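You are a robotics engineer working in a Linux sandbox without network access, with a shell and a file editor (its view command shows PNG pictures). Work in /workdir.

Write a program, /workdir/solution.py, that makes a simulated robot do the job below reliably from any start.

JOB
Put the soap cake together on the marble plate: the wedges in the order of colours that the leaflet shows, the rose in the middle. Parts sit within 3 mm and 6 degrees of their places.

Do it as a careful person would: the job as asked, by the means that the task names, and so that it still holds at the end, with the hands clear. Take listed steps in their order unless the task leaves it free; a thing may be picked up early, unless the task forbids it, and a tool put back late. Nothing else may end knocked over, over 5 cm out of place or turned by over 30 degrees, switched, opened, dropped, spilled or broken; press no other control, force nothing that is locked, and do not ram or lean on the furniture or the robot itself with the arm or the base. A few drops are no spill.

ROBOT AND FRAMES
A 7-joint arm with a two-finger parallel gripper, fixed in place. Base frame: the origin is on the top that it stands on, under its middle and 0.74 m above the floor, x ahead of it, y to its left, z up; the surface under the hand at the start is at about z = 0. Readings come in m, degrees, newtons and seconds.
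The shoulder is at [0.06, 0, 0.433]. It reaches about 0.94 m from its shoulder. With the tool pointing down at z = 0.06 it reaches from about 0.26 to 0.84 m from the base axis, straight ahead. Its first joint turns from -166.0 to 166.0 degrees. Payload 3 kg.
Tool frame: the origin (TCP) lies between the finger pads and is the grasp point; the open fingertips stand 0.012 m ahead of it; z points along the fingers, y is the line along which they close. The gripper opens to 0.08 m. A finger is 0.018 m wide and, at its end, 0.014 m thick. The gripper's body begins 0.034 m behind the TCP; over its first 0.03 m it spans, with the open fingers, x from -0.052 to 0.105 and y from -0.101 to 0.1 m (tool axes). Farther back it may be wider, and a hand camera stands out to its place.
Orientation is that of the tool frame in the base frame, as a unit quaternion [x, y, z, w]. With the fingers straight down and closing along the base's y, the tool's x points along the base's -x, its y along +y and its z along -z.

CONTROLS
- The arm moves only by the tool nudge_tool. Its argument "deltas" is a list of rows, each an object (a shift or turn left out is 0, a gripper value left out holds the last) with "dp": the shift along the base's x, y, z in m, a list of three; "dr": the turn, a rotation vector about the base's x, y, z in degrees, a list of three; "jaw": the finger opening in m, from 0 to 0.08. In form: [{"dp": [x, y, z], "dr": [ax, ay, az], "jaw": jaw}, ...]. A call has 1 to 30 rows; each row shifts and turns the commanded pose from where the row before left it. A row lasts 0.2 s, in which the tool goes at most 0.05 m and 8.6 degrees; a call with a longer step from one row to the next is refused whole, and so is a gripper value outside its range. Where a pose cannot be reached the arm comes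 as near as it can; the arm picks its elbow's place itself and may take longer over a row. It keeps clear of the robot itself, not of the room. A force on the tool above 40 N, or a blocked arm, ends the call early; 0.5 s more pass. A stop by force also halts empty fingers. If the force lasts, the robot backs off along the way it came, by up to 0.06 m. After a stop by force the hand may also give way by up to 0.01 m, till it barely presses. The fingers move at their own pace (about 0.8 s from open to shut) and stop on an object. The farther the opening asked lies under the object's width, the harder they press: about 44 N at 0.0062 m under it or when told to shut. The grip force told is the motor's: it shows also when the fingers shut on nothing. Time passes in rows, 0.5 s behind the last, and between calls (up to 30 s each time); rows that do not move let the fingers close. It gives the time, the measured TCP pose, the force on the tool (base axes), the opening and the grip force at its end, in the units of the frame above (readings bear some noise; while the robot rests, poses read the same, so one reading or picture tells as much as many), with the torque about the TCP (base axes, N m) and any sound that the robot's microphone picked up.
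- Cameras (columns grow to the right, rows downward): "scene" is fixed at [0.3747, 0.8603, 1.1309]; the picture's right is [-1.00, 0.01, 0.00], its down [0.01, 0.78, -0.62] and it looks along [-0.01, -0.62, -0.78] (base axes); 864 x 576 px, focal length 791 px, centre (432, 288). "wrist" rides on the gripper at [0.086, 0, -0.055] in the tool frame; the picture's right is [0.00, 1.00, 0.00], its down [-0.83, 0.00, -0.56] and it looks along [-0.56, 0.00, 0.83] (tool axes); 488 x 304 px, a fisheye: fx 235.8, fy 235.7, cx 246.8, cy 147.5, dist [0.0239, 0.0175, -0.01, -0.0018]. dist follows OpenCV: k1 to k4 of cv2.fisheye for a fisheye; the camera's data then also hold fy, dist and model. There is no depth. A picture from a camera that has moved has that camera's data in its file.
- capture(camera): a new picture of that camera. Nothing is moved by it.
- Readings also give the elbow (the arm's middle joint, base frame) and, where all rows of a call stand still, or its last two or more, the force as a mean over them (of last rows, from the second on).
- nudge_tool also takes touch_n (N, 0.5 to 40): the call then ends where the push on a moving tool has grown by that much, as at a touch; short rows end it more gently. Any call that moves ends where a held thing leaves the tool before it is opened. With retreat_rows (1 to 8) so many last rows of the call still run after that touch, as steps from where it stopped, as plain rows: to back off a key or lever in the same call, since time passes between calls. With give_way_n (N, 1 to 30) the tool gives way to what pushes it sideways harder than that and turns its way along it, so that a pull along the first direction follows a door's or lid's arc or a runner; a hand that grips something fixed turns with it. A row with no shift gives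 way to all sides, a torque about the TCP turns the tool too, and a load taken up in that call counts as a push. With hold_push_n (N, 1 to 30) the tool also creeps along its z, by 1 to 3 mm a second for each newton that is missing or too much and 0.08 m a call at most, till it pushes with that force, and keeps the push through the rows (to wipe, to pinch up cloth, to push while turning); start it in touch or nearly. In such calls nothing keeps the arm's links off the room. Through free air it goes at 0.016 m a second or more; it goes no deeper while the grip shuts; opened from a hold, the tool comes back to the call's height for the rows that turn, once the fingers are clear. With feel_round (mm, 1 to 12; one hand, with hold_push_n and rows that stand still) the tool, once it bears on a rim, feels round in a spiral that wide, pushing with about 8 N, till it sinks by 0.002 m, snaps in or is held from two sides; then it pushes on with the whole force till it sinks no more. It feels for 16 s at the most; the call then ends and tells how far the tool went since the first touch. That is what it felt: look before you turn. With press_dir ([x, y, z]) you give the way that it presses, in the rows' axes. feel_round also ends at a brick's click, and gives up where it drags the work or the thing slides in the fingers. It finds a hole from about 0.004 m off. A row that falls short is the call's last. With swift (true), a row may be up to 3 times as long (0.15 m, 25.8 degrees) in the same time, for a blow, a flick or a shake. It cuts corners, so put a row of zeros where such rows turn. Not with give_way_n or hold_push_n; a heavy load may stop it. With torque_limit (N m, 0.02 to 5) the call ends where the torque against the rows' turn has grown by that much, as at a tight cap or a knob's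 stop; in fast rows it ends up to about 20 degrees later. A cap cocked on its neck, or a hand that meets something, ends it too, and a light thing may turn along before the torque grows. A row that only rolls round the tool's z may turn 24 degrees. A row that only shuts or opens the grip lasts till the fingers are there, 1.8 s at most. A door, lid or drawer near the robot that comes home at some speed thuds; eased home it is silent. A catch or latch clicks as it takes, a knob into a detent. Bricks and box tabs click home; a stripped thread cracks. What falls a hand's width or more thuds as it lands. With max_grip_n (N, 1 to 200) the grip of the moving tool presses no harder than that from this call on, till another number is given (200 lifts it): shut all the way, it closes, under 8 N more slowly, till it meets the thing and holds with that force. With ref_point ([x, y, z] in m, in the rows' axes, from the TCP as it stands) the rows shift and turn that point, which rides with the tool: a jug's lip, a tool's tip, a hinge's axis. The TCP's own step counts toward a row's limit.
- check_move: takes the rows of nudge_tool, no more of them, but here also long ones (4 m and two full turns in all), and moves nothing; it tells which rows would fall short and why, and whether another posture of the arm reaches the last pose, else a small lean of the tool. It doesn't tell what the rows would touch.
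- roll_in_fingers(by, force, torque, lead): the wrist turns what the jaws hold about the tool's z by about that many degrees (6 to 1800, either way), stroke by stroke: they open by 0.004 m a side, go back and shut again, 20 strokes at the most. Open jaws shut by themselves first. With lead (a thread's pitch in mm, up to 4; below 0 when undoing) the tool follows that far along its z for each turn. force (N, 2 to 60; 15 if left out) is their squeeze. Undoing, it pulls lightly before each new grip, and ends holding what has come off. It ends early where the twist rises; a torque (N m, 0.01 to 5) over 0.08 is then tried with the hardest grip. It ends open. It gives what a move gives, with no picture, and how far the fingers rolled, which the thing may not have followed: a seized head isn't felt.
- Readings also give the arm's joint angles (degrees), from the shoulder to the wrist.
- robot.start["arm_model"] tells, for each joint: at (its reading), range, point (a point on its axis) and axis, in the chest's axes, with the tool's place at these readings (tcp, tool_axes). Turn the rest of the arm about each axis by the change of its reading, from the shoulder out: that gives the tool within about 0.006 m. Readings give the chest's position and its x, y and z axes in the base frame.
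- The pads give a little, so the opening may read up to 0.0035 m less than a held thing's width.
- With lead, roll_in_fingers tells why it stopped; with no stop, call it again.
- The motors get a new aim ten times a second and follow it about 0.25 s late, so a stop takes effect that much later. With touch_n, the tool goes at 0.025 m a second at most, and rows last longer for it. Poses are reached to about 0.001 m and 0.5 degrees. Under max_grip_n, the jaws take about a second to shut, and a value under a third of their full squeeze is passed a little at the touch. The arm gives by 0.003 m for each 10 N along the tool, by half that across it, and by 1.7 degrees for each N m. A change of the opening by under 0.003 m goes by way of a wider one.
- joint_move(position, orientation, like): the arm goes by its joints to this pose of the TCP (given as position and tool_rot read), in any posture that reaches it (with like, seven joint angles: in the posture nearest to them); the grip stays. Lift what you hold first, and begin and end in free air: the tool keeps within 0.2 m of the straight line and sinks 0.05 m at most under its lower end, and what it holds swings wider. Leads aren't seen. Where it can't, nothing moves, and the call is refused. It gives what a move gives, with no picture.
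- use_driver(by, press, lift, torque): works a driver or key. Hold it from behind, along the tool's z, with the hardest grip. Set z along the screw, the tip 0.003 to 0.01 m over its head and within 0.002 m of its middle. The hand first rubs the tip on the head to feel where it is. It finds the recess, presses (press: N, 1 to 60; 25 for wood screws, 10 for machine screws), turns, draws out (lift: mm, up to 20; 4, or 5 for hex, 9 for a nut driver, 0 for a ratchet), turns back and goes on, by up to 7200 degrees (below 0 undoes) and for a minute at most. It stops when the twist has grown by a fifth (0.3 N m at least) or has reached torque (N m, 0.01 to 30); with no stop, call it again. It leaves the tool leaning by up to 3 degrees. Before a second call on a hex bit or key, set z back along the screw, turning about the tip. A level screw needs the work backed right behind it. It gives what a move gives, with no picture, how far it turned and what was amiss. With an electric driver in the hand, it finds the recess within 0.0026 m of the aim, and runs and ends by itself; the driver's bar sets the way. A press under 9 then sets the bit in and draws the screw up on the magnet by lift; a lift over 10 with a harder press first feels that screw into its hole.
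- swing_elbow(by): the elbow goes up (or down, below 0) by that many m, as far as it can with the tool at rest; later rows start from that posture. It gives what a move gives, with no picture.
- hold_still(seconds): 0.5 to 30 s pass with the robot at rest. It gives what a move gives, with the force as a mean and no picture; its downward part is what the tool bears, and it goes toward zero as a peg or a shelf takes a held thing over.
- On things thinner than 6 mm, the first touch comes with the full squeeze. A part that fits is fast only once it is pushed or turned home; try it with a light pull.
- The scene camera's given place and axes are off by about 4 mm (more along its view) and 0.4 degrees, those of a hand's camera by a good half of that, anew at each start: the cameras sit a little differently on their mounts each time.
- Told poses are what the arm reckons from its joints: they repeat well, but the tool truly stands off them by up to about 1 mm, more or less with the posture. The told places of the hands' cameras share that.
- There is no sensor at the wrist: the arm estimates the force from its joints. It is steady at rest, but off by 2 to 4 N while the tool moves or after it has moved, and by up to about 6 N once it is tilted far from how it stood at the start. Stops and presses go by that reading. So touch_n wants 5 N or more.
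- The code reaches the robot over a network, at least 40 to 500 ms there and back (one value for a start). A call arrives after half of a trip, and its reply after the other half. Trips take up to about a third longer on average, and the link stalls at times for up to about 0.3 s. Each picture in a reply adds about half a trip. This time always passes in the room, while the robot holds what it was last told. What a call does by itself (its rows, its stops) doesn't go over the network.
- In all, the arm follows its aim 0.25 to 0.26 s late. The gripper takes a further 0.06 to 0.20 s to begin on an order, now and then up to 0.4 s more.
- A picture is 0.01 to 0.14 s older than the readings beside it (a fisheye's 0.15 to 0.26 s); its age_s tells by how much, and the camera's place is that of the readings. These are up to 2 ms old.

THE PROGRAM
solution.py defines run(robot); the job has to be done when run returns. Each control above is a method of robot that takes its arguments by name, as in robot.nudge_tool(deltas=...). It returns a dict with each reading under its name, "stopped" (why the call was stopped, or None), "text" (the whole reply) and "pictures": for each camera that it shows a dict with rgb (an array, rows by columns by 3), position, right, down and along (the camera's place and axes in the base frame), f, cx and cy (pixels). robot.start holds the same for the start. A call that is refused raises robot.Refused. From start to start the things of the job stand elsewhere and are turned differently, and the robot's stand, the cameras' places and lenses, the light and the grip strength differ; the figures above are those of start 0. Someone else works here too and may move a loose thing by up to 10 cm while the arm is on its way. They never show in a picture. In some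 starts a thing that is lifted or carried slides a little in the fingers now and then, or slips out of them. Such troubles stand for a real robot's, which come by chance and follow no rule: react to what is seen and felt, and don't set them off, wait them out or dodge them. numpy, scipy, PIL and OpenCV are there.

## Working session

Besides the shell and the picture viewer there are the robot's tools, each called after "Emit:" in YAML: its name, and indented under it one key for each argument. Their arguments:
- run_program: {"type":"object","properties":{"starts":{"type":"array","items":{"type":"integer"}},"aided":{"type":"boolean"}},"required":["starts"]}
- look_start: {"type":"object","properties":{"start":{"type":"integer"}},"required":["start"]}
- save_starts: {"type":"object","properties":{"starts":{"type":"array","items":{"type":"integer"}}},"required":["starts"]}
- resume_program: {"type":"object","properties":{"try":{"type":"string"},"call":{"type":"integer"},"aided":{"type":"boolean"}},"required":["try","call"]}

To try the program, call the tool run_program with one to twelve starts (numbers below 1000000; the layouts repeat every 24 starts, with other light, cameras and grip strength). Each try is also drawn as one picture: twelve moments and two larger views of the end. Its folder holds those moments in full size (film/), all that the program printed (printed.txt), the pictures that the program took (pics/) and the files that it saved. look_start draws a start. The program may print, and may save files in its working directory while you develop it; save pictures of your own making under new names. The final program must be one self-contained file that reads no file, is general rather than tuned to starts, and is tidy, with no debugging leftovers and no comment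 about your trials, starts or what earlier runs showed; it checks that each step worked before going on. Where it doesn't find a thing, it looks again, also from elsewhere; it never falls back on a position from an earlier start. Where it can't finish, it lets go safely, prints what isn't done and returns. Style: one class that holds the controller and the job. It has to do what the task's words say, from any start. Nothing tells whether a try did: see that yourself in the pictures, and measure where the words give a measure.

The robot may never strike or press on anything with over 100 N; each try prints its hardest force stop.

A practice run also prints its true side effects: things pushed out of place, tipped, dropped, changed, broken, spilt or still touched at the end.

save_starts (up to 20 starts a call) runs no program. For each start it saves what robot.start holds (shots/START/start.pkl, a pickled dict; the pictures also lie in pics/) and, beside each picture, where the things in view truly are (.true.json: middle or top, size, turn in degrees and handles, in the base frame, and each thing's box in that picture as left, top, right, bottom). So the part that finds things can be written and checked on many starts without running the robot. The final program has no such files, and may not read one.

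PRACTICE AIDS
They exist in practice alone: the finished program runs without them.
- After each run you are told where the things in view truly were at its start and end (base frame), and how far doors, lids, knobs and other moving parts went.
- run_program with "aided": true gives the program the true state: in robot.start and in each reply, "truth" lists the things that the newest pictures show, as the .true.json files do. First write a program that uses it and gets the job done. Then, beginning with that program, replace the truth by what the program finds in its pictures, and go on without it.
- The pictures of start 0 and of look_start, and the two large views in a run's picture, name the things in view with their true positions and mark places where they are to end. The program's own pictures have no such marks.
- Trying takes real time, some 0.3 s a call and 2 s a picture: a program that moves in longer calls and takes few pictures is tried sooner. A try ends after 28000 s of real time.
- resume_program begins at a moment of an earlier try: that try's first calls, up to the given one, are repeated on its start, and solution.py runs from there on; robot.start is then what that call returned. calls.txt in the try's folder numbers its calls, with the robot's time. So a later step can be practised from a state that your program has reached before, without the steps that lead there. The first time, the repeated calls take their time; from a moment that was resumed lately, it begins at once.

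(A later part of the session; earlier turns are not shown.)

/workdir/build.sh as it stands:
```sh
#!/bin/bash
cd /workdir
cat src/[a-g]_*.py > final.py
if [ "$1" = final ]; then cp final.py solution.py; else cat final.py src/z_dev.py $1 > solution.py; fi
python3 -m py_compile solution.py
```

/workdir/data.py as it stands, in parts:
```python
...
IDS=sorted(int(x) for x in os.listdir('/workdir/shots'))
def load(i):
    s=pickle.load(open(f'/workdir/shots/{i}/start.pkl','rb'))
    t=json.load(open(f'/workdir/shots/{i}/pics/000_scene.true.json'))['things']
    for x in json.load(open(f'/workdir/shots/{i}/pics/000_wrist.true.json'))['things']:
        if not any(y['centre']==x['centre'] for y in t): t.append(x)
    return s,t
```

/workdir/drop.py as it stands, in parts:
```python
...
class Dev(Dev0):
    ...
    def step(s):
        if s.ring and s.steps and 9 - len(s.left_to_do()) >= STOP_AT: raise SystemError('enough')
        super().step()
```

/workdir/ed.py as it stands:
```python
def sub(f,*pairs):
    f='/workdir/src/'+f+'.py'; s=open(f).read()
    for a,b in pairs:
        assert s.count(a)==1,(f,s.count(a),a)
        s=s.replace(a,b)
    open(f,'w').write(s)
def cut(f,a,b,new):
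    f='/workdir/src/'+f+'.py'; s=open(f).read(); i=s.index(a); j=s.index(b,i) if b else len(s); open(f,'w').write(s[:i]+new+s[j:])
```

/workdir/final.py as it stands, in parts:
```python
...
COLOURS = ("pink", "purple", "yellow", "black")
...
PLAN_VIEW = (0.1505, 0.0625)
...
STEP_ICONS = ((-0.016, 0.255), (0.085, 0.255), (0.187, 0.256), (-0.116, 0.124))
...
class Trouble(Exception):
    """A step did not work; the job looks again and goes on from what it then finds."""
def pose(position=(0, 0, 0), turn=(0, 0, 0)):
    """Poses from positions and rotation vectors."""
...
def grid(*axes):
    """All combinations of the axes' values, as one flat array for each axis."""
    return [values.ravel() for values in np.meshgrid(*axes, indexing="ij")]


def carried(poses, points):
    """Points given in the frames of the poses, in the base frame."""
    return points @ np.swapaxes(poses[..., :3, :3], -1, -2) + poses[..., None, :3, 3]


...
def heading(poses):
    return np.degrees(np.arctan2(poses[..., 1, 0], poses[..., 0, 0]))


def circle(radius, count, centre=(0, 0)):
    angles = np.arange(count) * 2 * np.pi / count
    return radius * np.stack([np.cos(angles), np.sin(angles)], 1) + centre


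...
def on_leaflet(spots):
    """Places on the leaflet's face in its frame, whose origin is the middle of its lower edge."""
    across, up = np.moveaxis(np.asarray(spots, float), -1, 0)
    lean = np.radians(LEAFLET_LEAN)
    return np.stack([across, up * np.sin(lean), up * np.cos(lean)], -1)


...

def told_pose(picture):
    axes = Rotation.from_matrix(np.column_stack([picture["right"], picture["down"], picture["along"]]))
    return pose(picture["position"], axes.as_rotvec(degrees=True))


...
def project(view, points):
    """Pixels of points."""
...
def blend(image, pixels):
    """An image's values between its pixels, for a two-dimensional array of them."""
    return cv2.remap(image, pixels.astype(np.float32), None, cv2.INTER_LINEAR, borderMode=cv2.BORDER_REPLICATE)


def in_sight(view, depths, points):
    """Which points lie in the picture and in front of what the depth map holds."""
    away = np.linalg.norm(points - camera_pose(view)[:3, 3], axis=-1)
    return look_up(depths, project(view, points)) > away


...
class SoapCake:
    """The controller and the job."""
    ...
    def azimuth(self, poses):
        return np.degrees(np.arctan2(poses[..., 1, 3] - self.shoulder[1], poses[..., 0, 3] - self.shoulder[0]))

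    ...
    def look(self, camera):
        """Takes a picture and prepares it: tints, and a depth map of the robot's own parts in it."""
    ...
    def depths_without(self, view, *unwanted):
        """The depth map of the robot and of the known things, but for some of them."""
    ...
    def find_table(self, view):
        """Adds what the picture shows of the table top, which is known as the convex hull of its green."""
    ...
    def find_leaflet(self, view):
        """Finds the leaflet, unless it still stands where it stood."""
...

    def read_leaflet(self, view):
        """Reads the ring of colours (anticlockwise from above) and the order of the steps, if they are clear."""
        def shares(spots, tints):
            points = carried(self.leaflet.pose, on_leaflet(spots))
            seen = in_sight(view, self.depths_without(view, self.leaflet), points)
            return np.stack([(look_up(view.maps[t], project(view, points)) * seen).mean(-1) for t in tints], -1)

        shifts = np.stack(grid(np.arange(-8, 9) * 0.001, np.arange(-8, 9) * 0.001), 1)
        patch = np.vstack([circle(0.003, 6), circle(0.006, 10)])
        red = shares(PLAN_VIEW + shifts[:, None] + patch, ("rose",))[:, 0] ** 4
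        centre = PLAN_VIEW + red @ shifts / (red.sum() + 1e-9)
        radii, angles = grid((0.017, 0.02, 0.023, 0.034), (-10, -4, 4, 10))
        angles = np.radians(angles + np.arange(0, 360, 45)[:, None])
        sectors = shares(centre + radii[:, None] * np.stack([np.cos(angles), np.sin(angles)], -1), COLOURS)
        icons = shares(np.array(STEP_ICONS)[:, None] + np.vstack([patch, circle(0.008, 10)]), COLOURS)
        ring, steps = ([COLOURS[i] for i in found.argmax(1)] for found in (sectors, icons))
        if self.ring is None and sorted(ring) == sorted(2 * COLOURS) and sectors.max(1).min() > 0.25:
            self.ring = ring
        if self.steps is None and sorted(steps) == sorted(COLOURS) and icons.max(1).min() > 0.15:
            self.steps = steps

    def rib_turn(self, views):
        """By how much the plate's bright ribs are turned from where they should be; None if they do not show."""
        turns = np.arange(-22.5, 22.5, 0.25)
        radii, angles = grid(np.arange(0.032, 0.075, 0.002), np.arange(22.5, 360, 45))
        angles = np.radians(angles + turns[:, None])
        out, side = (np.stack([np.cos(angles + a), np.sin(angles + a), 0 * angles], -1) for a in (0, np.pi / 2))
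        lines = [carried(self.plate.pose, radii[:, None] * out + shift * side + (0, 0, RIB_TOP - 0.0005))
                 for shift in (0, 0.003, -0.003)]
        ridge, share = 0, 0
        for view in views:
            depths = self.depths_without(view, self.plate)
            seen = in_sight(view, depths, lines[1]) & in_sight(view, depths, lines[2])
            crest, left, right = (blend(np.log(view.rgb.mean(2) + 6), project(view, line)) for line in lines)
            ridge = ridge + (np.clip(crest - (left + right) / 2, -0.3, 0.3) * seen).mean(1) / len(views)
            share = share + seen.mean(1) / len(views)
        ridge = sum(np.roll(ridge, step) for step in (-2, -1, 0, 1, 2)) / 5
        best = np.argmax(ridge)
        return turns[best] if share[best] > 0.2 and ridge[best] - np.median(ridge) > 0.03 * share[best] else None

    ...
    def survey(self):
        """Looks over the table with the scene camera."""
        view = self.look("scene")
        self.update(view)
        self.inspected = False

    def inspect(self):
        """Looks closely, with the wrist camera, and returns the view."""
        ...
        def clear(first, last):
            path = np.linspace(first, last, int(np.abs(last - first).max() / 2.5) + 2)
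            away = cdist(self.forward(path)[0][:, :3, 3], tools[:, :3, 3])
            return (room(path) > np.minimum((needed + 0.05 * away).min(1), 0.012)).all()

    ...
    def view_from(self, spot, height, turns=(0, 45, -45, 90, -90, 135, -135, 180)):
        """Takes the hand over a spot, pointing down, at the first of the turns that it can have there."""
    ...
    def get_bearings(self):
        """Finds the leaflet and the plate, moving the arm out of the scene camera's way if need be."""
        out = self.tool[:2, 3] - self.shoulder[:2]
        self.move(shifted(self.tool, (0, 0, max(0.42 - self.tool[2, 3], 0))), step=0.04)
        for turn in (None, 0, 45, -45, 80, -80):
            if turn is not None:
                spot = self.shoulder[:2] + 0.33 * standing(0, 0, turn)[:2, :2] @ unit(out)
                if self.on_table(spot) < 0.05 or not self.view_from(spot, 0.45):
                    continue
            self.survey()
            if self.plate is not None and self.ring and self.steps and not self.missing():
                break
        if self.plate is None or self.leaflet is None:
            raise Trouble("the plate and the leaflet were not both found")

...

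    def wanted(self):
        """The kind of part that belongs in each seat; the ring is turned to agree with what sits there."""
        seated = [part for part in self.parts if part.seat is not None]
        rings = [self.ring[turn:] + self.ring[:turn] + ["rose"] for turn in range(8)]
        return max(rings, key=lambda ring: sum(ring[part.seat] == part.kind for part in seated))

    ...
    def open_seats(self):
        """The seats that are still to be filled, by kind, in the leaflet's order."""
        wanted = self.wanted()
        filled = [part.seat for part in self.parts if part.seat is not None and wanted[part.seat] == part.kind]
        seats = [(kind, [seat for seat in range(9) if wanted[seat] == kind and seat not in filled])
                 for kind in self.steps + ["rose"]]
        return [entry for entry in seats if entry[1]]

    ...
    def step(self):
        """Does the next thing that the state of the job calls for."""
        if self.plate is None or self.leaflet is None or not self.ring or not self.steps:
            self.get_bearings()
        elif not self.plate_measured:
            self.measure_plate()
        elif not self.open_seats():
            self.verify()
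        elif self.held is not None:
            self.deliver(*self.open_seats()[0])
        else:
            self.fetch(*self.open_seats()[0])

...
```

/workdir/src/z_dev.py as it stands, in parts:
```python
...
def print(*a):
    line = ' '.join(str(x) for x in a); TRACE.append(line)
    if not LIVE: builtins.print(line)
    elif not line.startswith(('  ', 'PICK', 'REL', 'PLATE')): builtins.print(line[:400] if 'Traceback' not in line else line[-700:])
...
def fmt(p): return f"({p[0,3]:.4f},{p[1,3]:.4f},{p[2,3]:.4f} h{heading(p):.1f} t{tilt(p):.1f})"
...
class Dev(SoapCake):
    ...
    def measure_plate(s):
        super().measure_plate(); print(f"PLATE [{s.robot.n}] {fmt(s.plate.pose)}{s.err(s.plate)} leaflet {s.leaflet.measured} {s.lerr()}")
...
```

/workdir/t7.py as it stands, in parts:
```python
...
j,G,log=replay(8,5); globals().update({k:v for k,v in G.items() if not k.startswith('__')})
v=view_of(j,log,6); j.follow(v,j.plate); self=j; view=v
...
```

View /workdir/v/a.png

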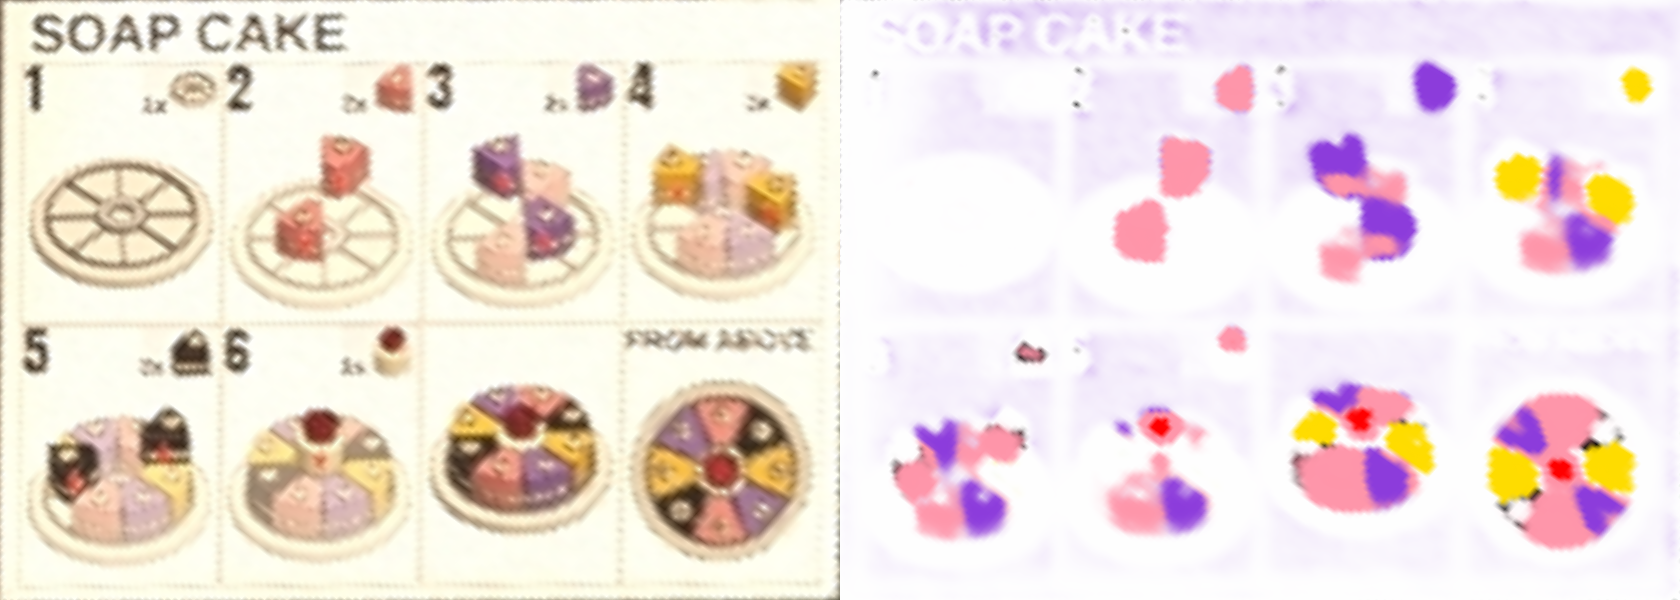

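```bash
cd /workdir && cat data.py | head -30; cat > /tmp/p.py <<'E'
from ed import *
cut('d_see','    def read_leaflet(','    def rib_turn(','''    def read_leaflet(self, view):
        """Reads the ring of colours (anticlockwise from above) and the order of the steps, if they are clear."""
        depths = self.depths_without(view, self.leaflet)

        def inks(patches):
            points = carried(self.leaflet.pose, on_leaflet(patches))
            seen = in_sight(view, depths, points).mean(1) > 0.9
            return np.log(np.median(blend(view.rgb, project(view, points)), 1) + 6) * seen[:, None]

        shifts = np.stack(grid(np.arange(-8, 9) * 0.001, np.arange(-8, 9) * 0.001), 1)
        patch = np.vstack([circle(0.003, 6), circle(0.006, 10)])
        redness = inks(PLAN_VIEW + shifts[:, None] + patch) @ (1, -1, 0)
        centre = PLAN_VIEW + shifts[redness >= 0.95 * redness.max() - 0.02].mean(0)
        radii, angles = grid((0.017, 0.02, 0.023, 0.034), (-10, -4, 4, 10))
        angles = np.radians(angles + np.arange(0, 360, 45)[:, None])
        sectors = centre + radii[:, None] * np.stack([np.cos(angles), np.sin(angles)], -1)
        self.ring = self.ring or name_colours(inks(sectors))
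        self.steps = self.steps or name_colours(inks(np.array(STEP_ICONS)[:, None] + patch))

''')
sub('a_head',('def told_pose(picture):','''def name_colours(inks):
    """Names printed colours, equally many of each, by comparing their logarithms; None if that is not clear."""
    names, count = np.full(len(inks), "pink", object), len(inks) // len(COLOURS)
    for name, weights in (("black", (-1, 0, 0)), ("yellow", (0, 1, -1)), ("purple", (-1, 0, 1))):
        scores = np.where(names == "pink", inks @ weights, -99)
        order = np.argsort(-scores)
        if not inks.all() or scores[order[count - 1]] - scores[order[count]] < 0.15:
            return None
        names[order[:count]] = name
    return list(names)


def told_pose(picture):'''))
sub('g_job',('    def wanted(self):','''    def study_leaflet(self):
        """Reads the leaflet with the wrist camera, from several places before it."""
        for across, height in itertools.product((0.12, 0.0, 0.22), (0.22, 0.38)):
            at = self.leaflet.pose @ pose((across, -0.12, 0))
            facing = heading(at) - 90 - self.azimuth(at)
            if self.view_from(at[:2, 3], height, facing + np.array((0, 25, -25, 50, -50))):
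                self.inspect()
            if self.ring and self.steps:
                return
        self.survey()
        raise Trouble("the leaflet could not be read")

    def wanted(self):'''),
("        if self.plate is None or self.leaflet is None or not self.ring or not self.steps:\n","        if self.plate is None or self.leaflet is None:\n"),
("            self.measure_plate()\n        elif not self.open_seats():","            self.measure_plate()\n        elif not self.ring or not self.steps:\n            self.study_leaflet()\n        elif not self.open_seats():"))
E
PYTHONPATH=/workdir python3 /tmp/p.py; ./build.sh; sed -n 1,40p off2.py
```

```text
import json,pickle,os,numpy as np
IDS=sorted(int(x) for x in os.listdir('/workdir/shots'))
def load(i):
    s=pickle.load(open(f'/workdir/shots/{i}/start.pkl','rb'))
    t=json.load(open(f'/workdir/shots/{i}/pics/000_scene.true.json'))['things']
    for x in json.load(open(f'/workdir/shots/{i}/pics/000_wrist.true.json'))['things']:
        if not any(y['centre']==x['centre'] for y in t): t.append(x)
    return s,t
import time,sys
from data import *
exec(open('final.py').read())
class Fake:
    def __init__(s,st): s.start=st
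    def capture(s,camera): return {'pictures':s.start['pictures']}
def wrap(a): return (a+180)%360-180
if __name__=='__main__':
  for i in [int(a) for a in sys.argv[1:]]:
    s,T=load(i); t0=time.time(); j=SoapCake(Fake(s)); t1=time.time(); j.survey(); t2=time.time()
    print(i,f'init {t1-t0:.1f} survey {t2-t1:.1f}', 'leaflet',j.leaflet is not None,'plate',j.plate is not None,'missing',j.missing(),bool(j.ring),bool(j.steps))
    if j.leaflet is None: continue
    j.parts=[]
    up=shifted(j.tool,(0,0,.42-j.tool[2,3])); j.joints=j.solve(up[None],j.joints[None])[0][0]; j.tool=up
    for x in T:
        k=[k for k in COLOURS+('rose','plate') if (k+' soap' if k in COLOURS else k) in x['name']]
        if not k: continue
        r=Record(kind=k[0],pose=standing(*x['centre'][:2],x['yaw']),seat=None,measured=True,in_view=True)
        if k[0]=='plate': j.plate=r
        else: j.parts.append(r)
    for p in j.parts:
        t0=time.time(); pl=j.grasp_plan([p],[8] if p.kind=='rose' else [0,4]) or j.grasp_plan([p]); t1=time.time()
        if pl is None: print('   ',p.kind,np.round(p.pose[:2,3],2),'NONE',f'{t1-t0:.1f}s'); continue
        try: st=len(j.route(pl.joints))
        except TypeError: st='NO ROUTE'
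        g=np.linalg.inv(p.pose)@pl.tool
        if not pl.for_seat or st!=2 or t1-t0>3 or abs(pl.joints[2])>30: print('   ',p.kind,np.round(p.pose[:2,3],2),'seat' if pl.for_seat else 'ASIDE',f'tilt {180-tilt(pl.tool):.0f} phi {np.degrees(np.arctan2(g[1,1],g[0,1])):.0f}',np.round(g[:3,3]*1e3),np.round(pl.joints).astype(int),f'{t1-t0:.1f}s route {st} {time.time()-t1:.1f}s',flush=True)
```

```bash
cd /workdir && cat > t29.py <<'E'
from data import *
import sys
exec(open('final.py').read())
class Fake:
    def __init__(s,st): s.start=st
    def capture(s,camera): return {'pictures':s.start['pictures']}
M=[]
def name2(inks):
    names, count = np.full(len(inks), "pink", object), len(inks) // len(COLOURS); m=[]
    for name, weights in (("black", (-1, 0, 0)), ("yellow", (0, 1, -1)), ("purple", (-1, 0, 1))):
        scores = np.where(names == "pink", inks @ weights, -99); order = np.argsort(-scores)
        m.append(scores[order[count - 1]] - scores[order[count]]); names[order[:count]] = name
    M.append(np.round(m,2).tolist() if inks.all() else 'hid'); return n0(inks)
n0=name_colours; name_colours=name2
ab=lambda r: ''.join({'pink':'P','purple':'U','yellow':'Y','black':'B'}[c] for c in r) if r else '-'
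j=None
for i in sorted(IDS,key=lambda i:(i%24,i)):
    s,T=load(i); j=SoapCake(Fake(s)); v=j.look('scene'); j.find_table(v); j.find_leaflet(v)
    if j.leaflet is None: print(i,'no leaflet'); continue
    M.clear(); j.read_leaflet(v); print(i,ab(j.ring),ab(j.steps),M,flush=True)
E
python3 t29.py
```

```text
0 YBPUYBPU - [[0.89, 0.71, 0.57], 'hid']
24 YBPUYBPU - [[0.99, 0.77, 0.59], 'hid']
48 YBPUYBPU PUYB [[0.79, 0.84, 0.61], [0.78, 0.67, 0.73]]
72 - - ['hid', 'hid']
1 YBPUYBPU PUYB [[0.91, 0.91, 0.55], [0.68, 0.61, 0.69]]
25 YBPUYBPU - [[0.94, 0.85, 0.62], 'hid']
49 YBPUYBPU PUYB [[0.96, 0.82, 0.62], [0.79, 0.59, 0.5]]
73 YBPUYBPU PUYB [[0.94, 0.84, 0.66], [0.96, 0.63, 0.58]]
2 YBPUYBPU PUYB [[1.0, 0.79, 0.64], [0.91, 0.65, 0.62]]
26 YBPUYBPU PUYB [[0.93, 0.89, 0.64], [0.91, 0.61, 0.67]]
50 YBPUYBPU PUYB [[0.98, 0.83, 0.66], [0.9, 0.74, 0.66]]
74 YBPUYBPU PUYB [[1.0, 0.9, 0.68], [0.88, 0.54, 0.62]]
3 YBPUYBPU PUYB [[0.98, 0.74, 0.57], [0.79, 0.65, 0.61]]
27 YBPUYBPU PUYB [[0.93, 0.71, 0.53], [0.74, 0.59, 0.58]]
51 YBPUYBPU PUYB [[1.05, 0.69, 0.6], [0.71, 0.67, 0.65]]
75 YBPUYBPU PUYB [[1.02, 0.7, 0.54], [0.48, 0.66, 0.6]]
4 - PUYB ['hid', [0.65, 0.64, 0.57]]
28 - - ['hid', [0.14, 0.02, 0.23]]
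52 YBPUYBPU PUYB [[0.87, 0.83, 0.55], [0.77, 0.65, 0.61]]
76 YBPUYBPU PUYB [[0.96, 0.78, 0.6], [0.72, 0.66, 0.66]]
5 YBPUYBPU PUYB [[1.0, 0.9, 0.67], [0.88, 0.57, 0.63]]
29 YBPUYBPU PUYB [[0.91, 0.84, 0.65], [1.08, 0.61, 0.64]]
53 YBPUYBPU PUYB [[0.96, 0.89, 0.66], [0.84, 0.59, 0.6]]
77 YBPUYBPU - [[0.95, 0.92, 0.68], 'hid']
6 YBPUYBPU PUYB [[0.65, 0.71, 0.47], [0.62, 0.6, 0.61]]
30 YBPUYBPU PBYU [[1.0, 0.78, 0.59], [0.23, 0.71, 0.33]]
54 YBPUYBPU - [[0.98, 0.78, 0.63], 'hid']
78 YBPUYBPU PUYB [[0.87, 0.79, 0.54], [0.55, 0.63, 0.6]]
7 YBPUYBPU PUYB [[0.97, 0.77, 0.55], [0.56, 0.69, 0.58]]
31 YBPUYBPU - [[0.91, 0.83, 0.64], 'hid']
55 YBPUYBPU - [[0.85, 0.81, 0.59], 'hid']
79 YBPUYBPU PUYB [[0.97, 0.87, 0.68], [0.47, 0.71, 0.53]]
8 YBPUYBPU PUYB [[0.94, 0.71, 0.54], [0.65, 0.61, 0.64]]
32 YBPUYBPU PUYB [[0.84, 0.67, 0.29], [0.69, 0.63, 0.57]]
56 YBPUYBPU PUYB [[0.94, 0.73, 0.61], [0.73, 0.62, 0.52]]
80 YBPUYBPU PUYB [[0.97, 0.75, 0.58], [0.81, 0.72, 0.62]]
9 YBPUYBPU PUYB [[0.96, 0.82, 0.64], [0.75, 0.59, 0.6]]
33 YBPUYBPU - [[0.95, 0.95, 0.68], 'hid']
57 YBPUYBPU - [[0.95, 0.92, 0.65], 'hid']
81 YBPUYBPU - [[0.93, 0.97, 0.7], 'hid']
10 YBPUYBPU PUYB [[0.94, 0.87, 0.65], [0.88, 0.7, 0.5]]
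34 YBPUYBPU PUYB [[1.01, 0.89, 0.67], [0.92, 0.67, 0.62]]
58 YBPUYBPU PUYB [[0.98, 0.93, 0.63], [0.9, 0.69, 0.64]]
82 YBPUYBPU PUYB [[0.92, 0.93, 0.68], [0.75, 0.55, 0.65]]
11 YBPUYBPU PUYB [[0.93, 0.79, 0.58], [0.73, 0.55, 0.57]]
35 YBPUYBPU PUYB [[0.99, 0.74, 0.55], [0.76, 0.69, 0.63]]
59 YBPUYBPU PUYB [[0.91, 0.73, 0.58], [0.6, 0.69, 0.59]]
83 YBPUYBPU PUYB [[0.85, 0.73, 0.54], [0.71, 0.62, 0.64]]
```

```bash
cd /workdir && sed -i 's/scores\[order\[count\]\] < 0.15/scores[order[count]] < 0.35/' src/a_head.py && ./build.sh && cat > t30.py <<'E'
from data import *
exec(open('final.py').read())
class Fake:
    def __init__(s,st): s.start=st
    def capture(s,camera): return {'pictures':s.start['pictures']}
ims=[]
for i in (30,28,32):
    s,T=load(i); j=SoapCake(Fake(s)); v=j.look('scene'); j.find_table(v); j.find_leaflet(v)
    u,w=np.meshgrid(np.arange(-0.23,0.23,1/1100),np.arange(0.32,-0.02,-1/1100))
    px=project(v,carried(j.leaflet.pose,on_leaflet(np.dstack([u,w]).reshape(-1,2)))).reshape(*u.shape,2)
    im=blend(v.rgb,px).clip(0,255).astype(np.uint8).copy()
    for a,b in STEP_ICONS+(PLAN_VIEW,): cv2.circle(im,(int((a+.23)*1100),int((.32-b)*1100)),7,(0,0,255),1)
    ims.append(im)
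cv2.imwrite('v/a.png',np.hstack(ims)[...,::-1])
E
python3 t30.py
```

```text
(no output)
```

View /workdir/v/a.png

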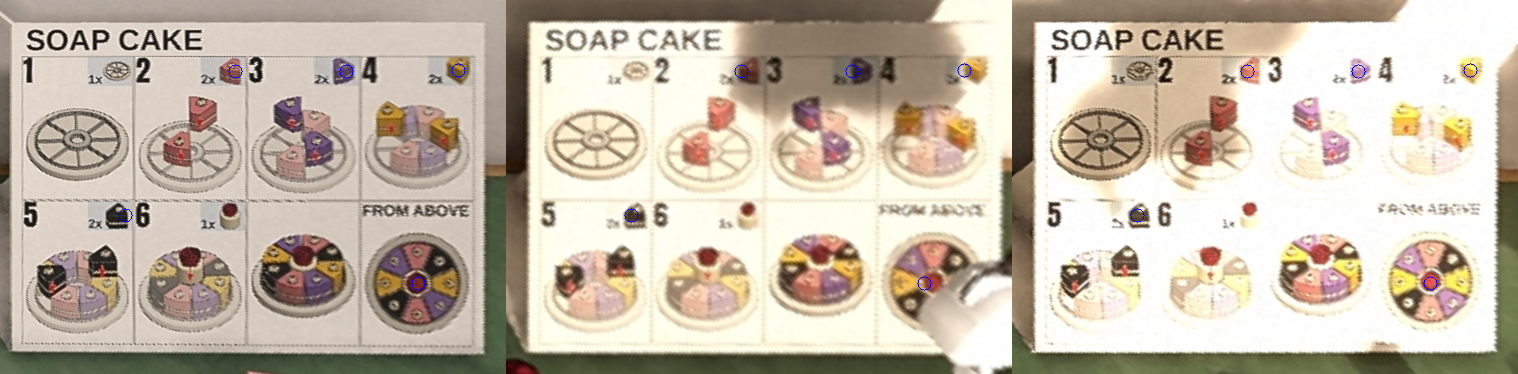

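```bash
cd /workdir && cat > /tmp/p.py <<'E'
from ed import *
cut('a_head','def name_colours(','def told_pose(','''def name_colours(inks):
    """Names printed colours, equally many of each, by comparing their logarithms; None if that is not clear."""
    names, count = np.full(len(inks), "black", object), len(inks) // len(COLOURS)
    for name, hue in (("yellow", (0, 1, -1)), ("purple", (0, -1, 1)), ("pink", (1, -1, 0))):
        scores = np.where(names == "black", inks @ hue, -99)
        order = np.argsort(-scores)
        if not inks.all() or scores[order[count - 1]] - scores[order[count]] < 0.15:
            return None
        names[order[:count]] = name
    return list(names)


''')
sub('d_see',("""        self.steps = self.steps or name_colours(inks(np.array(STEP_ICONS)[:, None] + patch))
""","""        icons = [inks(icon + shifts[:, None] + patch) for icon in STEP_ICONS]
        self.steps = self.steps or name_colours(np.array([icon[np.argmin(icon.min(1))] for icon in icons]))
"""))
E
PYTHONPATH=/workdir python3 /tmp/p.py; ./build.sh
python3 - <<'E'
s=open('/workdir/t29.py').read()
s=s.replace('"pink", object','"black", object').replace('(("black", (-1, 0, 0)), ("yellow", (0, 1, -1)), ("purple", (-1, 0, 1)))','(("yellow", (0, 1, -1)), ("purple", (0, -1, 1)), ("pink", (1, -1, 0)))').replace('names == "pink"','names == "black"')
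s=s.replace("print(i,ab(j.ring),ab(j.steps),M,flush=True)","A.append((i,ab(j.ring),ab(j.steps),list(M)))").replace("j=None\n","A=[]\n")
s+='''
from collections import Counter
print(Counter(a[1] for a in A),Counter(a[2] for a in A))
for k in (0,1):
    m=np.array([a[3][k] for a in A if a[3][k]!='hid']); print(len(m),np.sort(m,0)[:4].T.tolist(),np.median(m,0))
print([a for a in A if any(m!='hid' and min(m)<0.22 for m in a[3])])
'''
open('/workdir/t29.py','w').write(s)
E
python3 t29.py
```

```text
Counter({'YBPUYBPU': 44, '-': 4}) Counter({'PUYB': 36, '-': 12})
45 [[0.56, 0.6, 0.6, 0.63], [0.31, 0.33, 0.34, 0.35], [0.02, 0.2, 0.26, 0.27]] [0.77 0.38 0.39]
36 [[0.43, 0.46, 0.47, 0.49], [0.34, 0.35, 0.36, 0.36], [0.27, 0.28, 0.29, 0.32]] [0.61 0.43 0.39]
[(6, 'YBPUYBPU', 'PUYB', [[0.63, 0.35, 0.2], [0.56, 0.35, 0.35]]), (32, '-', 'PUYB', [[0.56, 0.31, 0.02], [0.47, 0.38, 0.27]])]
```

```bash
cd /workdir && sed -i 's/("pink", (1, -1, 0)))/("pink", (1.4, -1, 0)))/' src/a_head.py t29.py && ./build.sh && python3 t29.py && cat > drops2.py <<'E'
SCHEDULE = {0: ('tip', (0, -55, 0)), 1: ('tip', (70, 0, 0)), 4: ('over', (-0.01, 0.035, 0)), 6: ('over', (-0.03, 0.03, 0)), 8: ('tip', (0, 60, 0))}
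STOP_AT = 10
Dev1 = Dev
class Dev(Dev1):
    def read_leaflet(s, view):
        if view.close: super().read_leaflet(view); print(f"READ [{s.robot.n}]", s.ring, s.steps)
E
./build.sh "drop.py drops2.py"
```

```text
Counter({'YBPUYBPU': 45, '-': 3}) Counter({'PUYB': 36, '-': 12})
45 [[0.56, 0.6, 0.6, 0.63], [0.31, 0.33, 0.34, 0.35], [0.42, 0.63, 0.76, 0.82]] [0.77 0.38 0.96]
36 [[0.43, 0.46, 0.47, 0.49], [0.34, 0.35, 0.36, 0.36], [0.37, 0.52, 0.6, 0.68]] [0.61 0.43 0.8 ]
[]
```

Emit:
run_program:
  starts: [28,32]
  aided: true

```text
start 28: the program ran to its end; ended at 250 s after 143 calls; force stops 0; side effects: none; picture: runs/019_start28/film.png
truly, at the start (base frame, m): marble plate middle [0.247, 0.45, 0.012], turned -88.0 degrees; pink soap wedge middle [0.255, 0.064, 0.029], turned -85.0 degrees; purple soap wedge middle [0.094, 0.707, 0.029], turned 162.0 degrees; yellow soap wedge middle [0.254, 0.155, 0.029], turned -137.0 degrees; black soap wedge middle [0.196, 0.605, 0.029], turned 71.0 degrees; pink soap wedge middle [0.2, 0.759, 0.029], turned -135.0 degrees; purple soap wedge middle [0.287, 0.248, 0.029], turned 26.0 degrees; yellow soap wedge middle [0.092, 0.578, 0.029], turned -161.0 degrees; black soap wedge middle [0.179, 0.283, 0.029], turned -53.0 degrees; soap rose middle [0.366, 0.719, 0.036], turned -111.0 degrees; soap cake leaflet middle [0.527, 0.45, 0.133], turned -90.0 degrees
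truly, at the end (base frame, m): marble plate middle [0.247, 0.45, 0.012], turned -88.0 degrees; pink soap wedge middle [0.255, 0.064, 0.029], turned -85.0 degrees; purple soap wedge middle [0.094, 0.707, 0.029], turned 162.0 degrees; yellow soap wedge middle [0.254, 0.155, 0.029], turned -137.0 degrees; black soap wedge middle [0.196, 0.605, 0.029], turned 71.0 degrees; pink soap wedge middle [0.2, 0.759, 0.029], turned -135.0 degrees; purple soap wedge middle [0.287, 0.248, 0.029], turned 26.0 degrees; yellow soap wedge middle [0.092, 0.578, 0.029], turned -161.0 degrees; black soap wedge middle [0.179, 0.283, 0.029], turned -53.0 degrees; soap rose middle [0.366, 0.719, 0.036], turned -111.0 degrees; soap cake leaflet middle [0.527, 0.45, 0.133], turned -90.0 degrees
'yellow', 'black', 'pink', 'purple', 'yellow', 'black', 'pink', 'purple'] None
READ [72] ['yellow', 'black', 'pink', 'purple', 'yellow', 'black', 'pink', 'purple'] None
READ [75] ['yellow', 'black', 'pink', 'purple', 'yellow', 'black', 'pink', 'purple'] None
Looking again: the leaflet could not be read.
READ [78] ['yellow', 'black', 'pink', 'purple', 'yellow', 'black', 'pink', 'purple'] None
READ [82] ['yellow', 'black', 'pink', 'purple', 'yellow', 'black', 'pink', 'purple'] None
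READ [85] ['yellow', 'black', 'pink', 'purple', 'yellow', 'black', 'pink', 'purple'] None
READ [88] ['yellow', 'black', 'pink', 'purple', 'yellow', 'black', 'pink', 'purple'] None
READ [91] ['yellow', 'black', 'pink', 'purple', 'yellow', 'black', 'pink', 'purple'] None
READ [94] ['yellow', 'black', 'pink', 'purple', 'yellow', 'black', 'pink', 'purple'] None
READ [97] ['yellow', 'black', 'pink', 'purple', 'yellow', 'black', 'pink', 'purple'] None
Looking again: the leaflet could not be read.
READ [100] ['yellow', 'black', 'pink', 'purple', 'yellow', 'black', 'pink', 'purple'] None
READ [104] ['yellow', 'black', 'pink', 'purple', 'yellow', 'black', 'pink', 'purple'] None
READ [107] ['yellow', 'black', 'pink', 'purple', 'yellow', 'black', 'pink', 'purple'] None
READ [110] ['yellow', 'black', 'pink', 'purple', 'yellow', 'black', 'pink', 'purple'] None
READ [113] ['yellow', 'black', 'pink', 'purple', 'yellow', 'black', 'pink', 'purple'] None
READ [116] ['yellow', 'black', 'pink', 'purple', 'yellow', 'black', 'pink', 'purple'] None
READ [119] ['yellow', 'black', 'pink', 'purple', 'yellow', 'black', 'pink', 'purple'] None
Looking again: the leaflet could not be read.
READ [122] ['yellow', 'black', 'pink', 'purple', 'yellow', 'black', 'pink', 'purple'] None
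READ [126] ['yellow', 'black', 'pink', 'purple', 'yellow', 'black', 'pink', 'purple'] None
READ [129] ['yellow', 'black', 'pink', 'purple', 'yellow', 'black', 'pink', 'purple'] None
READ [132] ['yellow', 'black', 'pink', 'purple', 'yellow', 'black', 'pink', 'purple'] None
READ [135] ['yellow', 'black', 'pink', 'purple', 'yellow', 'black', 'pink', 'purple'] None
READ [138] ['yellow', 'black', 'pink', 'purple', 'yellow', 'black', 'pink', 'purple'] None
READ [141] ['yellow', 'black', 'pink', 'purple', 'yellow', 'black', 'pink', 'purple'] None
Looking again: the leaflet could not be read.
Not done: these parts are not in their places: pink, pink, purple, purple, yellow, yellow, black, black, rose.
END None cpu 55 mount [ 85.3  -1.4 -54.2]

start 32: the program ran to its end; ended at 313 s after 132 calls; force stops 0; side effects: none; picture: runs/019_start32/film.png
truly, at the start (base frame, m): marble plate middle [0.561, 0.103, 0.012], turned -135.0 degrees; pink soap wedge middle [0.49, -0.038, 0.029], turned 108.0 degrees; purple soap wedge middle [0.632, 0.324, 0.029], turned -47.0 degrees; yellow soap wedge middle [0.37, -0.083, 0.029], turned -83.0 degrees; black soap wedge middle [0.863, 0.165, 0.029], turned 3.0 degrees; pink soap wedge middle [0.726, 0.407, 0.029], turned 108.0 degrees; purple soap wedge middle [0.322, 0.125, 0.029], turned -2.0 degrees; yellow soap wedge middle [0.753, 0.258, 0.029], turned -176.0 degrees; black soap wedge middle [0.24, -0.154, 0.029], turned -46.0 degrees; soap rose middle [0.416, 0.173, 0.036], turned -94.0 degrees
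truly, at the end (base frame, m): marble plate middle [0.561, 0.103, 0.012], turned -135.0 degrees; pink soap wedge middle [0.49, -0.038, 0.029], turned 108.0 degrees; purple soap wedge middle [0.632, 0.324, 0.029], turned -47.0 degrees; yellow soap wedge middle [0.37, -0.083, 0.029], turned -83.0 degrees; black soap wedge middle [0.863, 0.165, 0.029], turned 3.0 degrees; pink soap wedge middle [0.726, 0.407, 0.029], turned 108.0 degrees; purple soap wedge middle [0.322, 0.125, 0.029], turned -2.0 degrees; yellow soap wedge middle [0.753, 0.258, 0.029], turned -176.0 degrees; black soap wedge middle [0.24, -0.154, 0.029], turned -46.0 degrees; soap rose middle [0.416, 0.173, 0.036], turned -94.0 degrees; soap cake leaflet middle [0.709, -0.114, 0.133], turned -135.0 degrees
 ['yellow', 'black', 'pink', 'purple', 'yellow', 'black', 'pink', 'purple'] None
READ [64] ['yellow', 'black', 'pink', 'purple', 'yellow', 'black', 'pink', 'purple'] None
READ [67] ['yellow', 'black', 'pink', 'purple', 'yellow', 'black', 'pink', 'purple'] None
Looking again: the leaflet could not be read.
READ [70] ['yellow', 'black', 'pink', 'purple', 'yellow', 'black', 'pink', 'purple'] None
READ [73] ['yellow', 'black', 'pink', 'purple', 'yellow', 'black', 'pink', 'purple'] None
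READ [76] ['yellow', 'black', 'pink', 'purple', 'yellow', 'black', 'pink', 'purple'] None
READ [79] ['yellow', 'black', 'pink', 'purple', 'yellow', 'black', 'pink', 'purple'] None
READ [82] ['yellow', 'black', 'pink', 'purple', 'yellow', 'black', 'pink', 'purple'] None
READ [85] ['yellow', 'black', 'pink', 'purple', 'yellow', 'black', 'pink', 'purple'] None
READ [88] ['yellow', 'black', 'pink', 'purple', 'yellow', 'black', 'pink', 'purple'] None
Looking again: the leaflet could not be read.
READ [91] ['yellow', 'black', 'pink', 'purple', 'yellow', 'black', 'pink', 'purple'] None
READ [94] ['yellow', 'black', 'pink', 'purple', 'yellow', 'black', 'pink', 'purple'] None
READ [97] ['yellow', 'black', 'pink', 'purple', 'yellow', 'black', 'pink', 'purple'] None
READ [100] ['yellow', 'black', 'pink', 'purple', 'yellow', 'black', 'pink', 'purple'] None
READ [103] ['yellow', 'black', 'pink', 'purple', 'yellow', 'black', 'pink', 'purple'] None
READ [106] ['yellow', 'black', 'pink', 'purple', 'yellow', 'black', 'pink', 'purple'] None
READ [109] ['yellow', 'black', 'pink', 'purple', 'yellow', 'black', 'pink', 'purple'] None
Looking again: the leaflet could not be read.
READ [112] ['yellow', 'black', 'pink', 'purple', 'yellow', 'black', 'pink', 'purple'] None
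READ [115] ['yellow', 'black', 'pink', 'purple', 'yellow', 'black', 'pink', 'purple'] None
READ [118] ['yellow', 'black', 'pink', 'purple', 'yellow', 'black', 'pink', 'purple'] None
READ [121] ['yellow', 'black', 'pink', 'purple', 'yellow', 'black', 'pink', 'purple'] None
READ [124] ['yellow', 'black', 'pink', 'purple', 'yellow', 'black', 'pink', 'purple'] None
READ [127] ['yellow', 'black', 'pink', 'purple', 'yellow', 'black', 'pink', 'purple'] None
READ [130] ['yellow', 'black', 'pink', 'purple', 'yellow', 'black', 'pink', 'purple'] None
Looking again: the leaflet could not be read.
Not done: these parts are not in their places: pink, pink, purple, purple, yellow, yellow, black, black, rose.
END None cpu 130 mount [ 82.2   0.5 -54.8]
```

```bash
cd /workdir && cat > t31.py <<'E'
from bench import *
ims=[]
for r,ns in (('019_start28',(82,85,88)),('019_start32',(73,76,79))):
  row=[]
  for n in ns:
    job,v=at(r,n); im=v.rgb.astype(np.uint8).copy()
    p=carried(job.leaflet.pose,on_leaflet(STEP_ICONS)); d=job.depths_without(v,job.leaflet); print(r,n,fmt(job.tool),in_sight(v,d,p))
    for x,y in project(v,p): cv2.circle(im,(int(x),int(y)),5,(0,0,255),1)
    row.append(im)
  ims.append(np.hstack(row))
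cv2.imwrite('v/a.png',np.vstack(ims)[...,::-1])
E
python3 t31.py
```

```text
019_start28 82 (0.3088,0.3285,0.2202 h179.8 t179.9) [False False False  True]
019_start28 85 (0.3087,0.3287,0.3795 h179.8 t179.9) [ True  True  True  True]
019_start28 88 (0.3086,0.4487,0.2201 h179.8 t179.9) [False False False False]
019_start32 73 (0.4702,-0.0397,0.2198 h133.8 t179.8) [False False False False]
019_start32 76 (0.4702,-0.0404,0.3800 h133.8 t179.8) [False False False  True]
019_start32 79 (0.5574,0.0429,0.2200 h133.8 t179.9) [False False False False]
```

View /workdir/v/a.png

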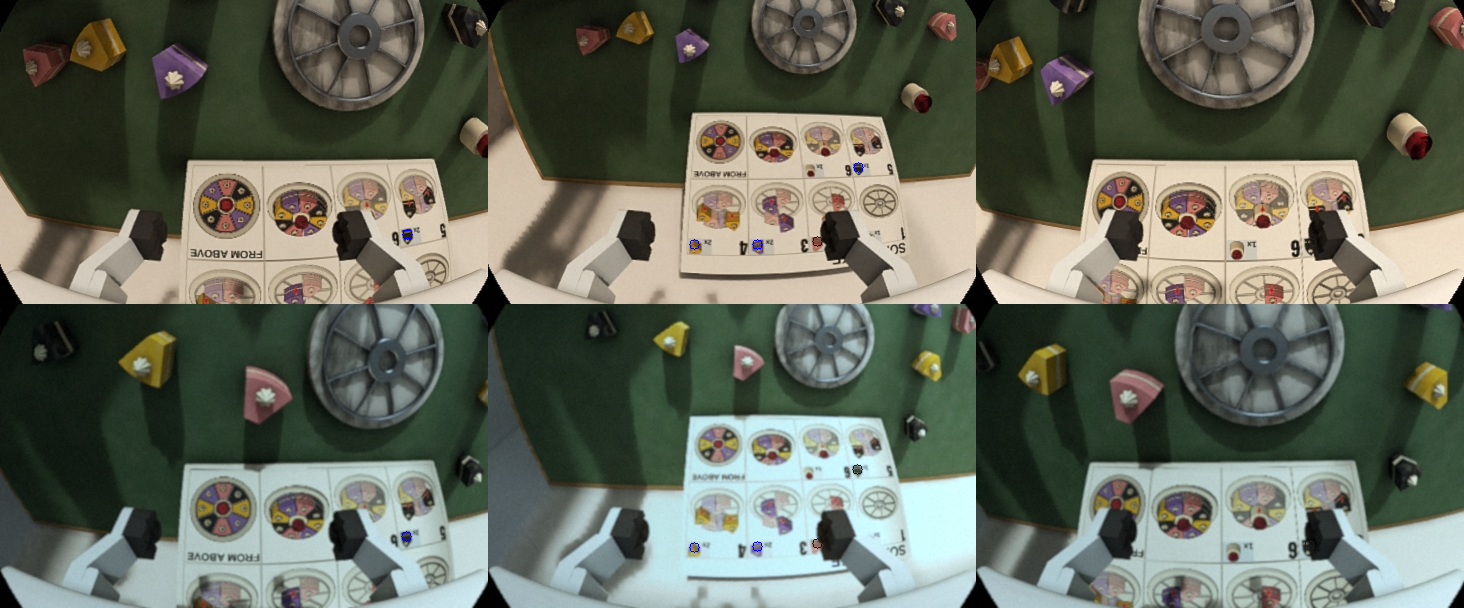

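```bash
cd /workdir && cat > /tmp/p.py <<'E'
from ed import *
sub('g_job',("""        for across, height in itertools.product((0.12, 0.0, 0.22), (0.22, 0.38)):
            at = self.leaflet.pose @ pose((across, -0.12, 0))
""","""        for across, (back, height) in itertools.product((0.05, 0.14, -0.03), ((0.01, 0.38), (-0.08, 0.26))):
            at = self.leaflet.pose @ pose((across, back, 0))
"""))
E
PYTHONPATH=/workdir python3 /tmp/p.py; sed -i 's/print(f"READ/print(f"   READ/' drops2.py; sed -i "s/raise SystemError('enough')/s.verified = True; s.left_to_do = lambda: []; return/" drop.py; ./build.sh "drop.py drops2.py"
```

```text
(no output)
```

Emit:
run_program:
  starts: [28,32]
  aided: true

```text
start 28: the program ran to its end; ended at 282 s after 134 calls; force stops 0; side effects: none; picture: runs/020_start28/film.png
truly, at the start (base frame, m): marble plate middle [0.247, 0.45, 0.012], turned -88.0 degrees; pink soap wedge middle [0.255, 0.064, 0.029], turned -85.0 degrees; purple soap wedge middle [0.094, 0.707, 0.029], turned 162.0 degrees; yellow soap wedge middle [0.254, 0.155, 0.029], turned -137.0 degrees; black soap wedge middle [0.196, 0.605, 0.029], turned 71.0 degrees; pink soap wedge middle [0.2, 0.759, 0.029], turned -135.0 degrees; purple soap wedge middle [0.287, 0.248, 0.029], turned 26.0 degrees; yellow soap wedge middle [0.092, 0.578, 0.029], turned -161.0 degrees; black soap wedge middle [0.179, 0.283, 0.029], turned -53.0 degrees; soap rose middle [0.366, 0.719, 0.036], turned -111.0 degrees; soap cake leaflet middle [0.527, 0.45, 0.133], turned -90.0 degrees
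truly, at the end (base frame, m): marble plate middle [0.247, 0.45, 0.012], turned -88.0 degrees; pink soap wedge middle [0.191, 0.083, 0.018], turned -94.0 degrees; purple soap wedge middle [0.094, 0.707, 0.029], turned 162.0 degrees; yellow soap wedge middle [-0.019, 0.49, 0.029], turned -120.0 degrees; black soap wedge middle [0.196, 0.605, 0.029], turned 71.0 degrees; pink soap wedge middle [0.194, 0.448, 0.045], turned -178.0 degrees; purple soap wedge middle [0.287, 0.248, 0.029], turned 26.0 degrees; yellow soap wedge middle [0.092, 0.578, 0.029], turned -161.0 degrees; black soap wedge middle [0.179, 0.283, 0.029], turned -53.0 degrees; soap rose middle [0.366, 0.719, 0.036], turned -111.0 degrees; soap cake leaflet middle [0.527, 0.45, 0.133], turned -90.0 degrees
FORCED [52] ('tip', (0, -55, 0)) pink
Looking again: the part slipped out of the fingers.
Looking again: the pink part cannot be reached.
Looking again: the pink part cannot be reached.
Looking again: the pink part cannot be reached.
Looking again: the pink part cannot be reached.
Looking again: the pink part cannot be reached.
Not done: these parts are not in their places: pink, purple, purple, yellow, yellow, black, black, rose.
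END [('pink', [2]), ('purple', [3, 7]), ('yellow', [0, 4]), ('black', [1, 5]), ('rose', [8])] cpu 51 mount [ 85.1  -1.6 -54.5]

start 32: the program ran to its end; ended at 374 s after 149 calls; force stops 0; side effects: none; picture: runs/020_start32/film.png
truly, at the start (base frame, m): marble plate middle [0.561, 0.103, 0.012], turned -135.0 degrees; pink soap wedge middle [0.49, -0.038, 0.029], turned 108.0 degrees; purple soap wedge middle [0.632, 0.324, 0.029], turned -47.0 degrees; yellow soap wedge middle [0.37, -0.083, 0.029], turned -83.0 degrees; black soap wedge middle [0.863, 0.165, 0.029], turned 3.0 degrees; pink soap wedge middle [0.726, 0.407, 0.029], turned 108.0 degrees; purple soap wedge middle [0.322, 0.125, 0.029], turned -2.0 degrees; yellow soap wedge middle [0.753, 0.258, 0.029], turned -176.0 degrees; black soap wedge middle [0.24, -0.154, 0.029], turned -46.0 degrees; soap rose middle [0.416, 0.173, 0.036], turned -94.0 degrees
truly, at the end (base frame, m): marble plate middle [0.561, 0.103, 0.012], turned -135.0 degrees; pink soap wedge middle [0.517, -0.139, 0.024], turned -68.0 degrees; purple soap wedge middle [0.632, 0.324, 0.029], turned -47.0 degrees; yellow soap wedge middle [0.369, -0.38, 0.029], turned -90.0 degrees; black soap wedge middle [0.863, 0.165, 0.029], turned 3.0 degrees; pink soap wedge middle [0.524, 0.14, 0.045], turned 135.0 degrees; purple soap wedge middle [0.322, 0.125, 0.029], turned -2.0 degrees; yellow soap wedge middle [0.753, 0.258, 0.029], turned -176.0 degrees; black soap wedge middle [0.24, -0.154, 0.029], turned -46.0 degrees; soap rose middle [0.416, 0.173, 0.036], turned -94.0 degrees; soap cake leaflet middle [0.709, -0.114, 0.133], turned -135.0 degrees
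FORCED [43] ('tip', (0, -55, 0)) pink
Looking again: the part slipped out of the fingers.
Looking again: the fingers shut without the pink part.
Looking again: the part slipped out of the fingers.
FORCED [133] ('tip', (70, 0, 0)) pink
Looking again: the part slipped out of the fingers.
Looking again: the pink part cannot be reached.
Looking again: the pink part cannot be reached.
Not done: these parts are not in their places: pink, purple, purple, yellow, yellow, black, black, rose.
END [('pink', [2]), ('purple', [3, 7]), ('yellow', [0, 4]), ('black', [1, 5]), ('rose', [8])] cpu 91 mount [ 82.3   0.8 -54.9]
```

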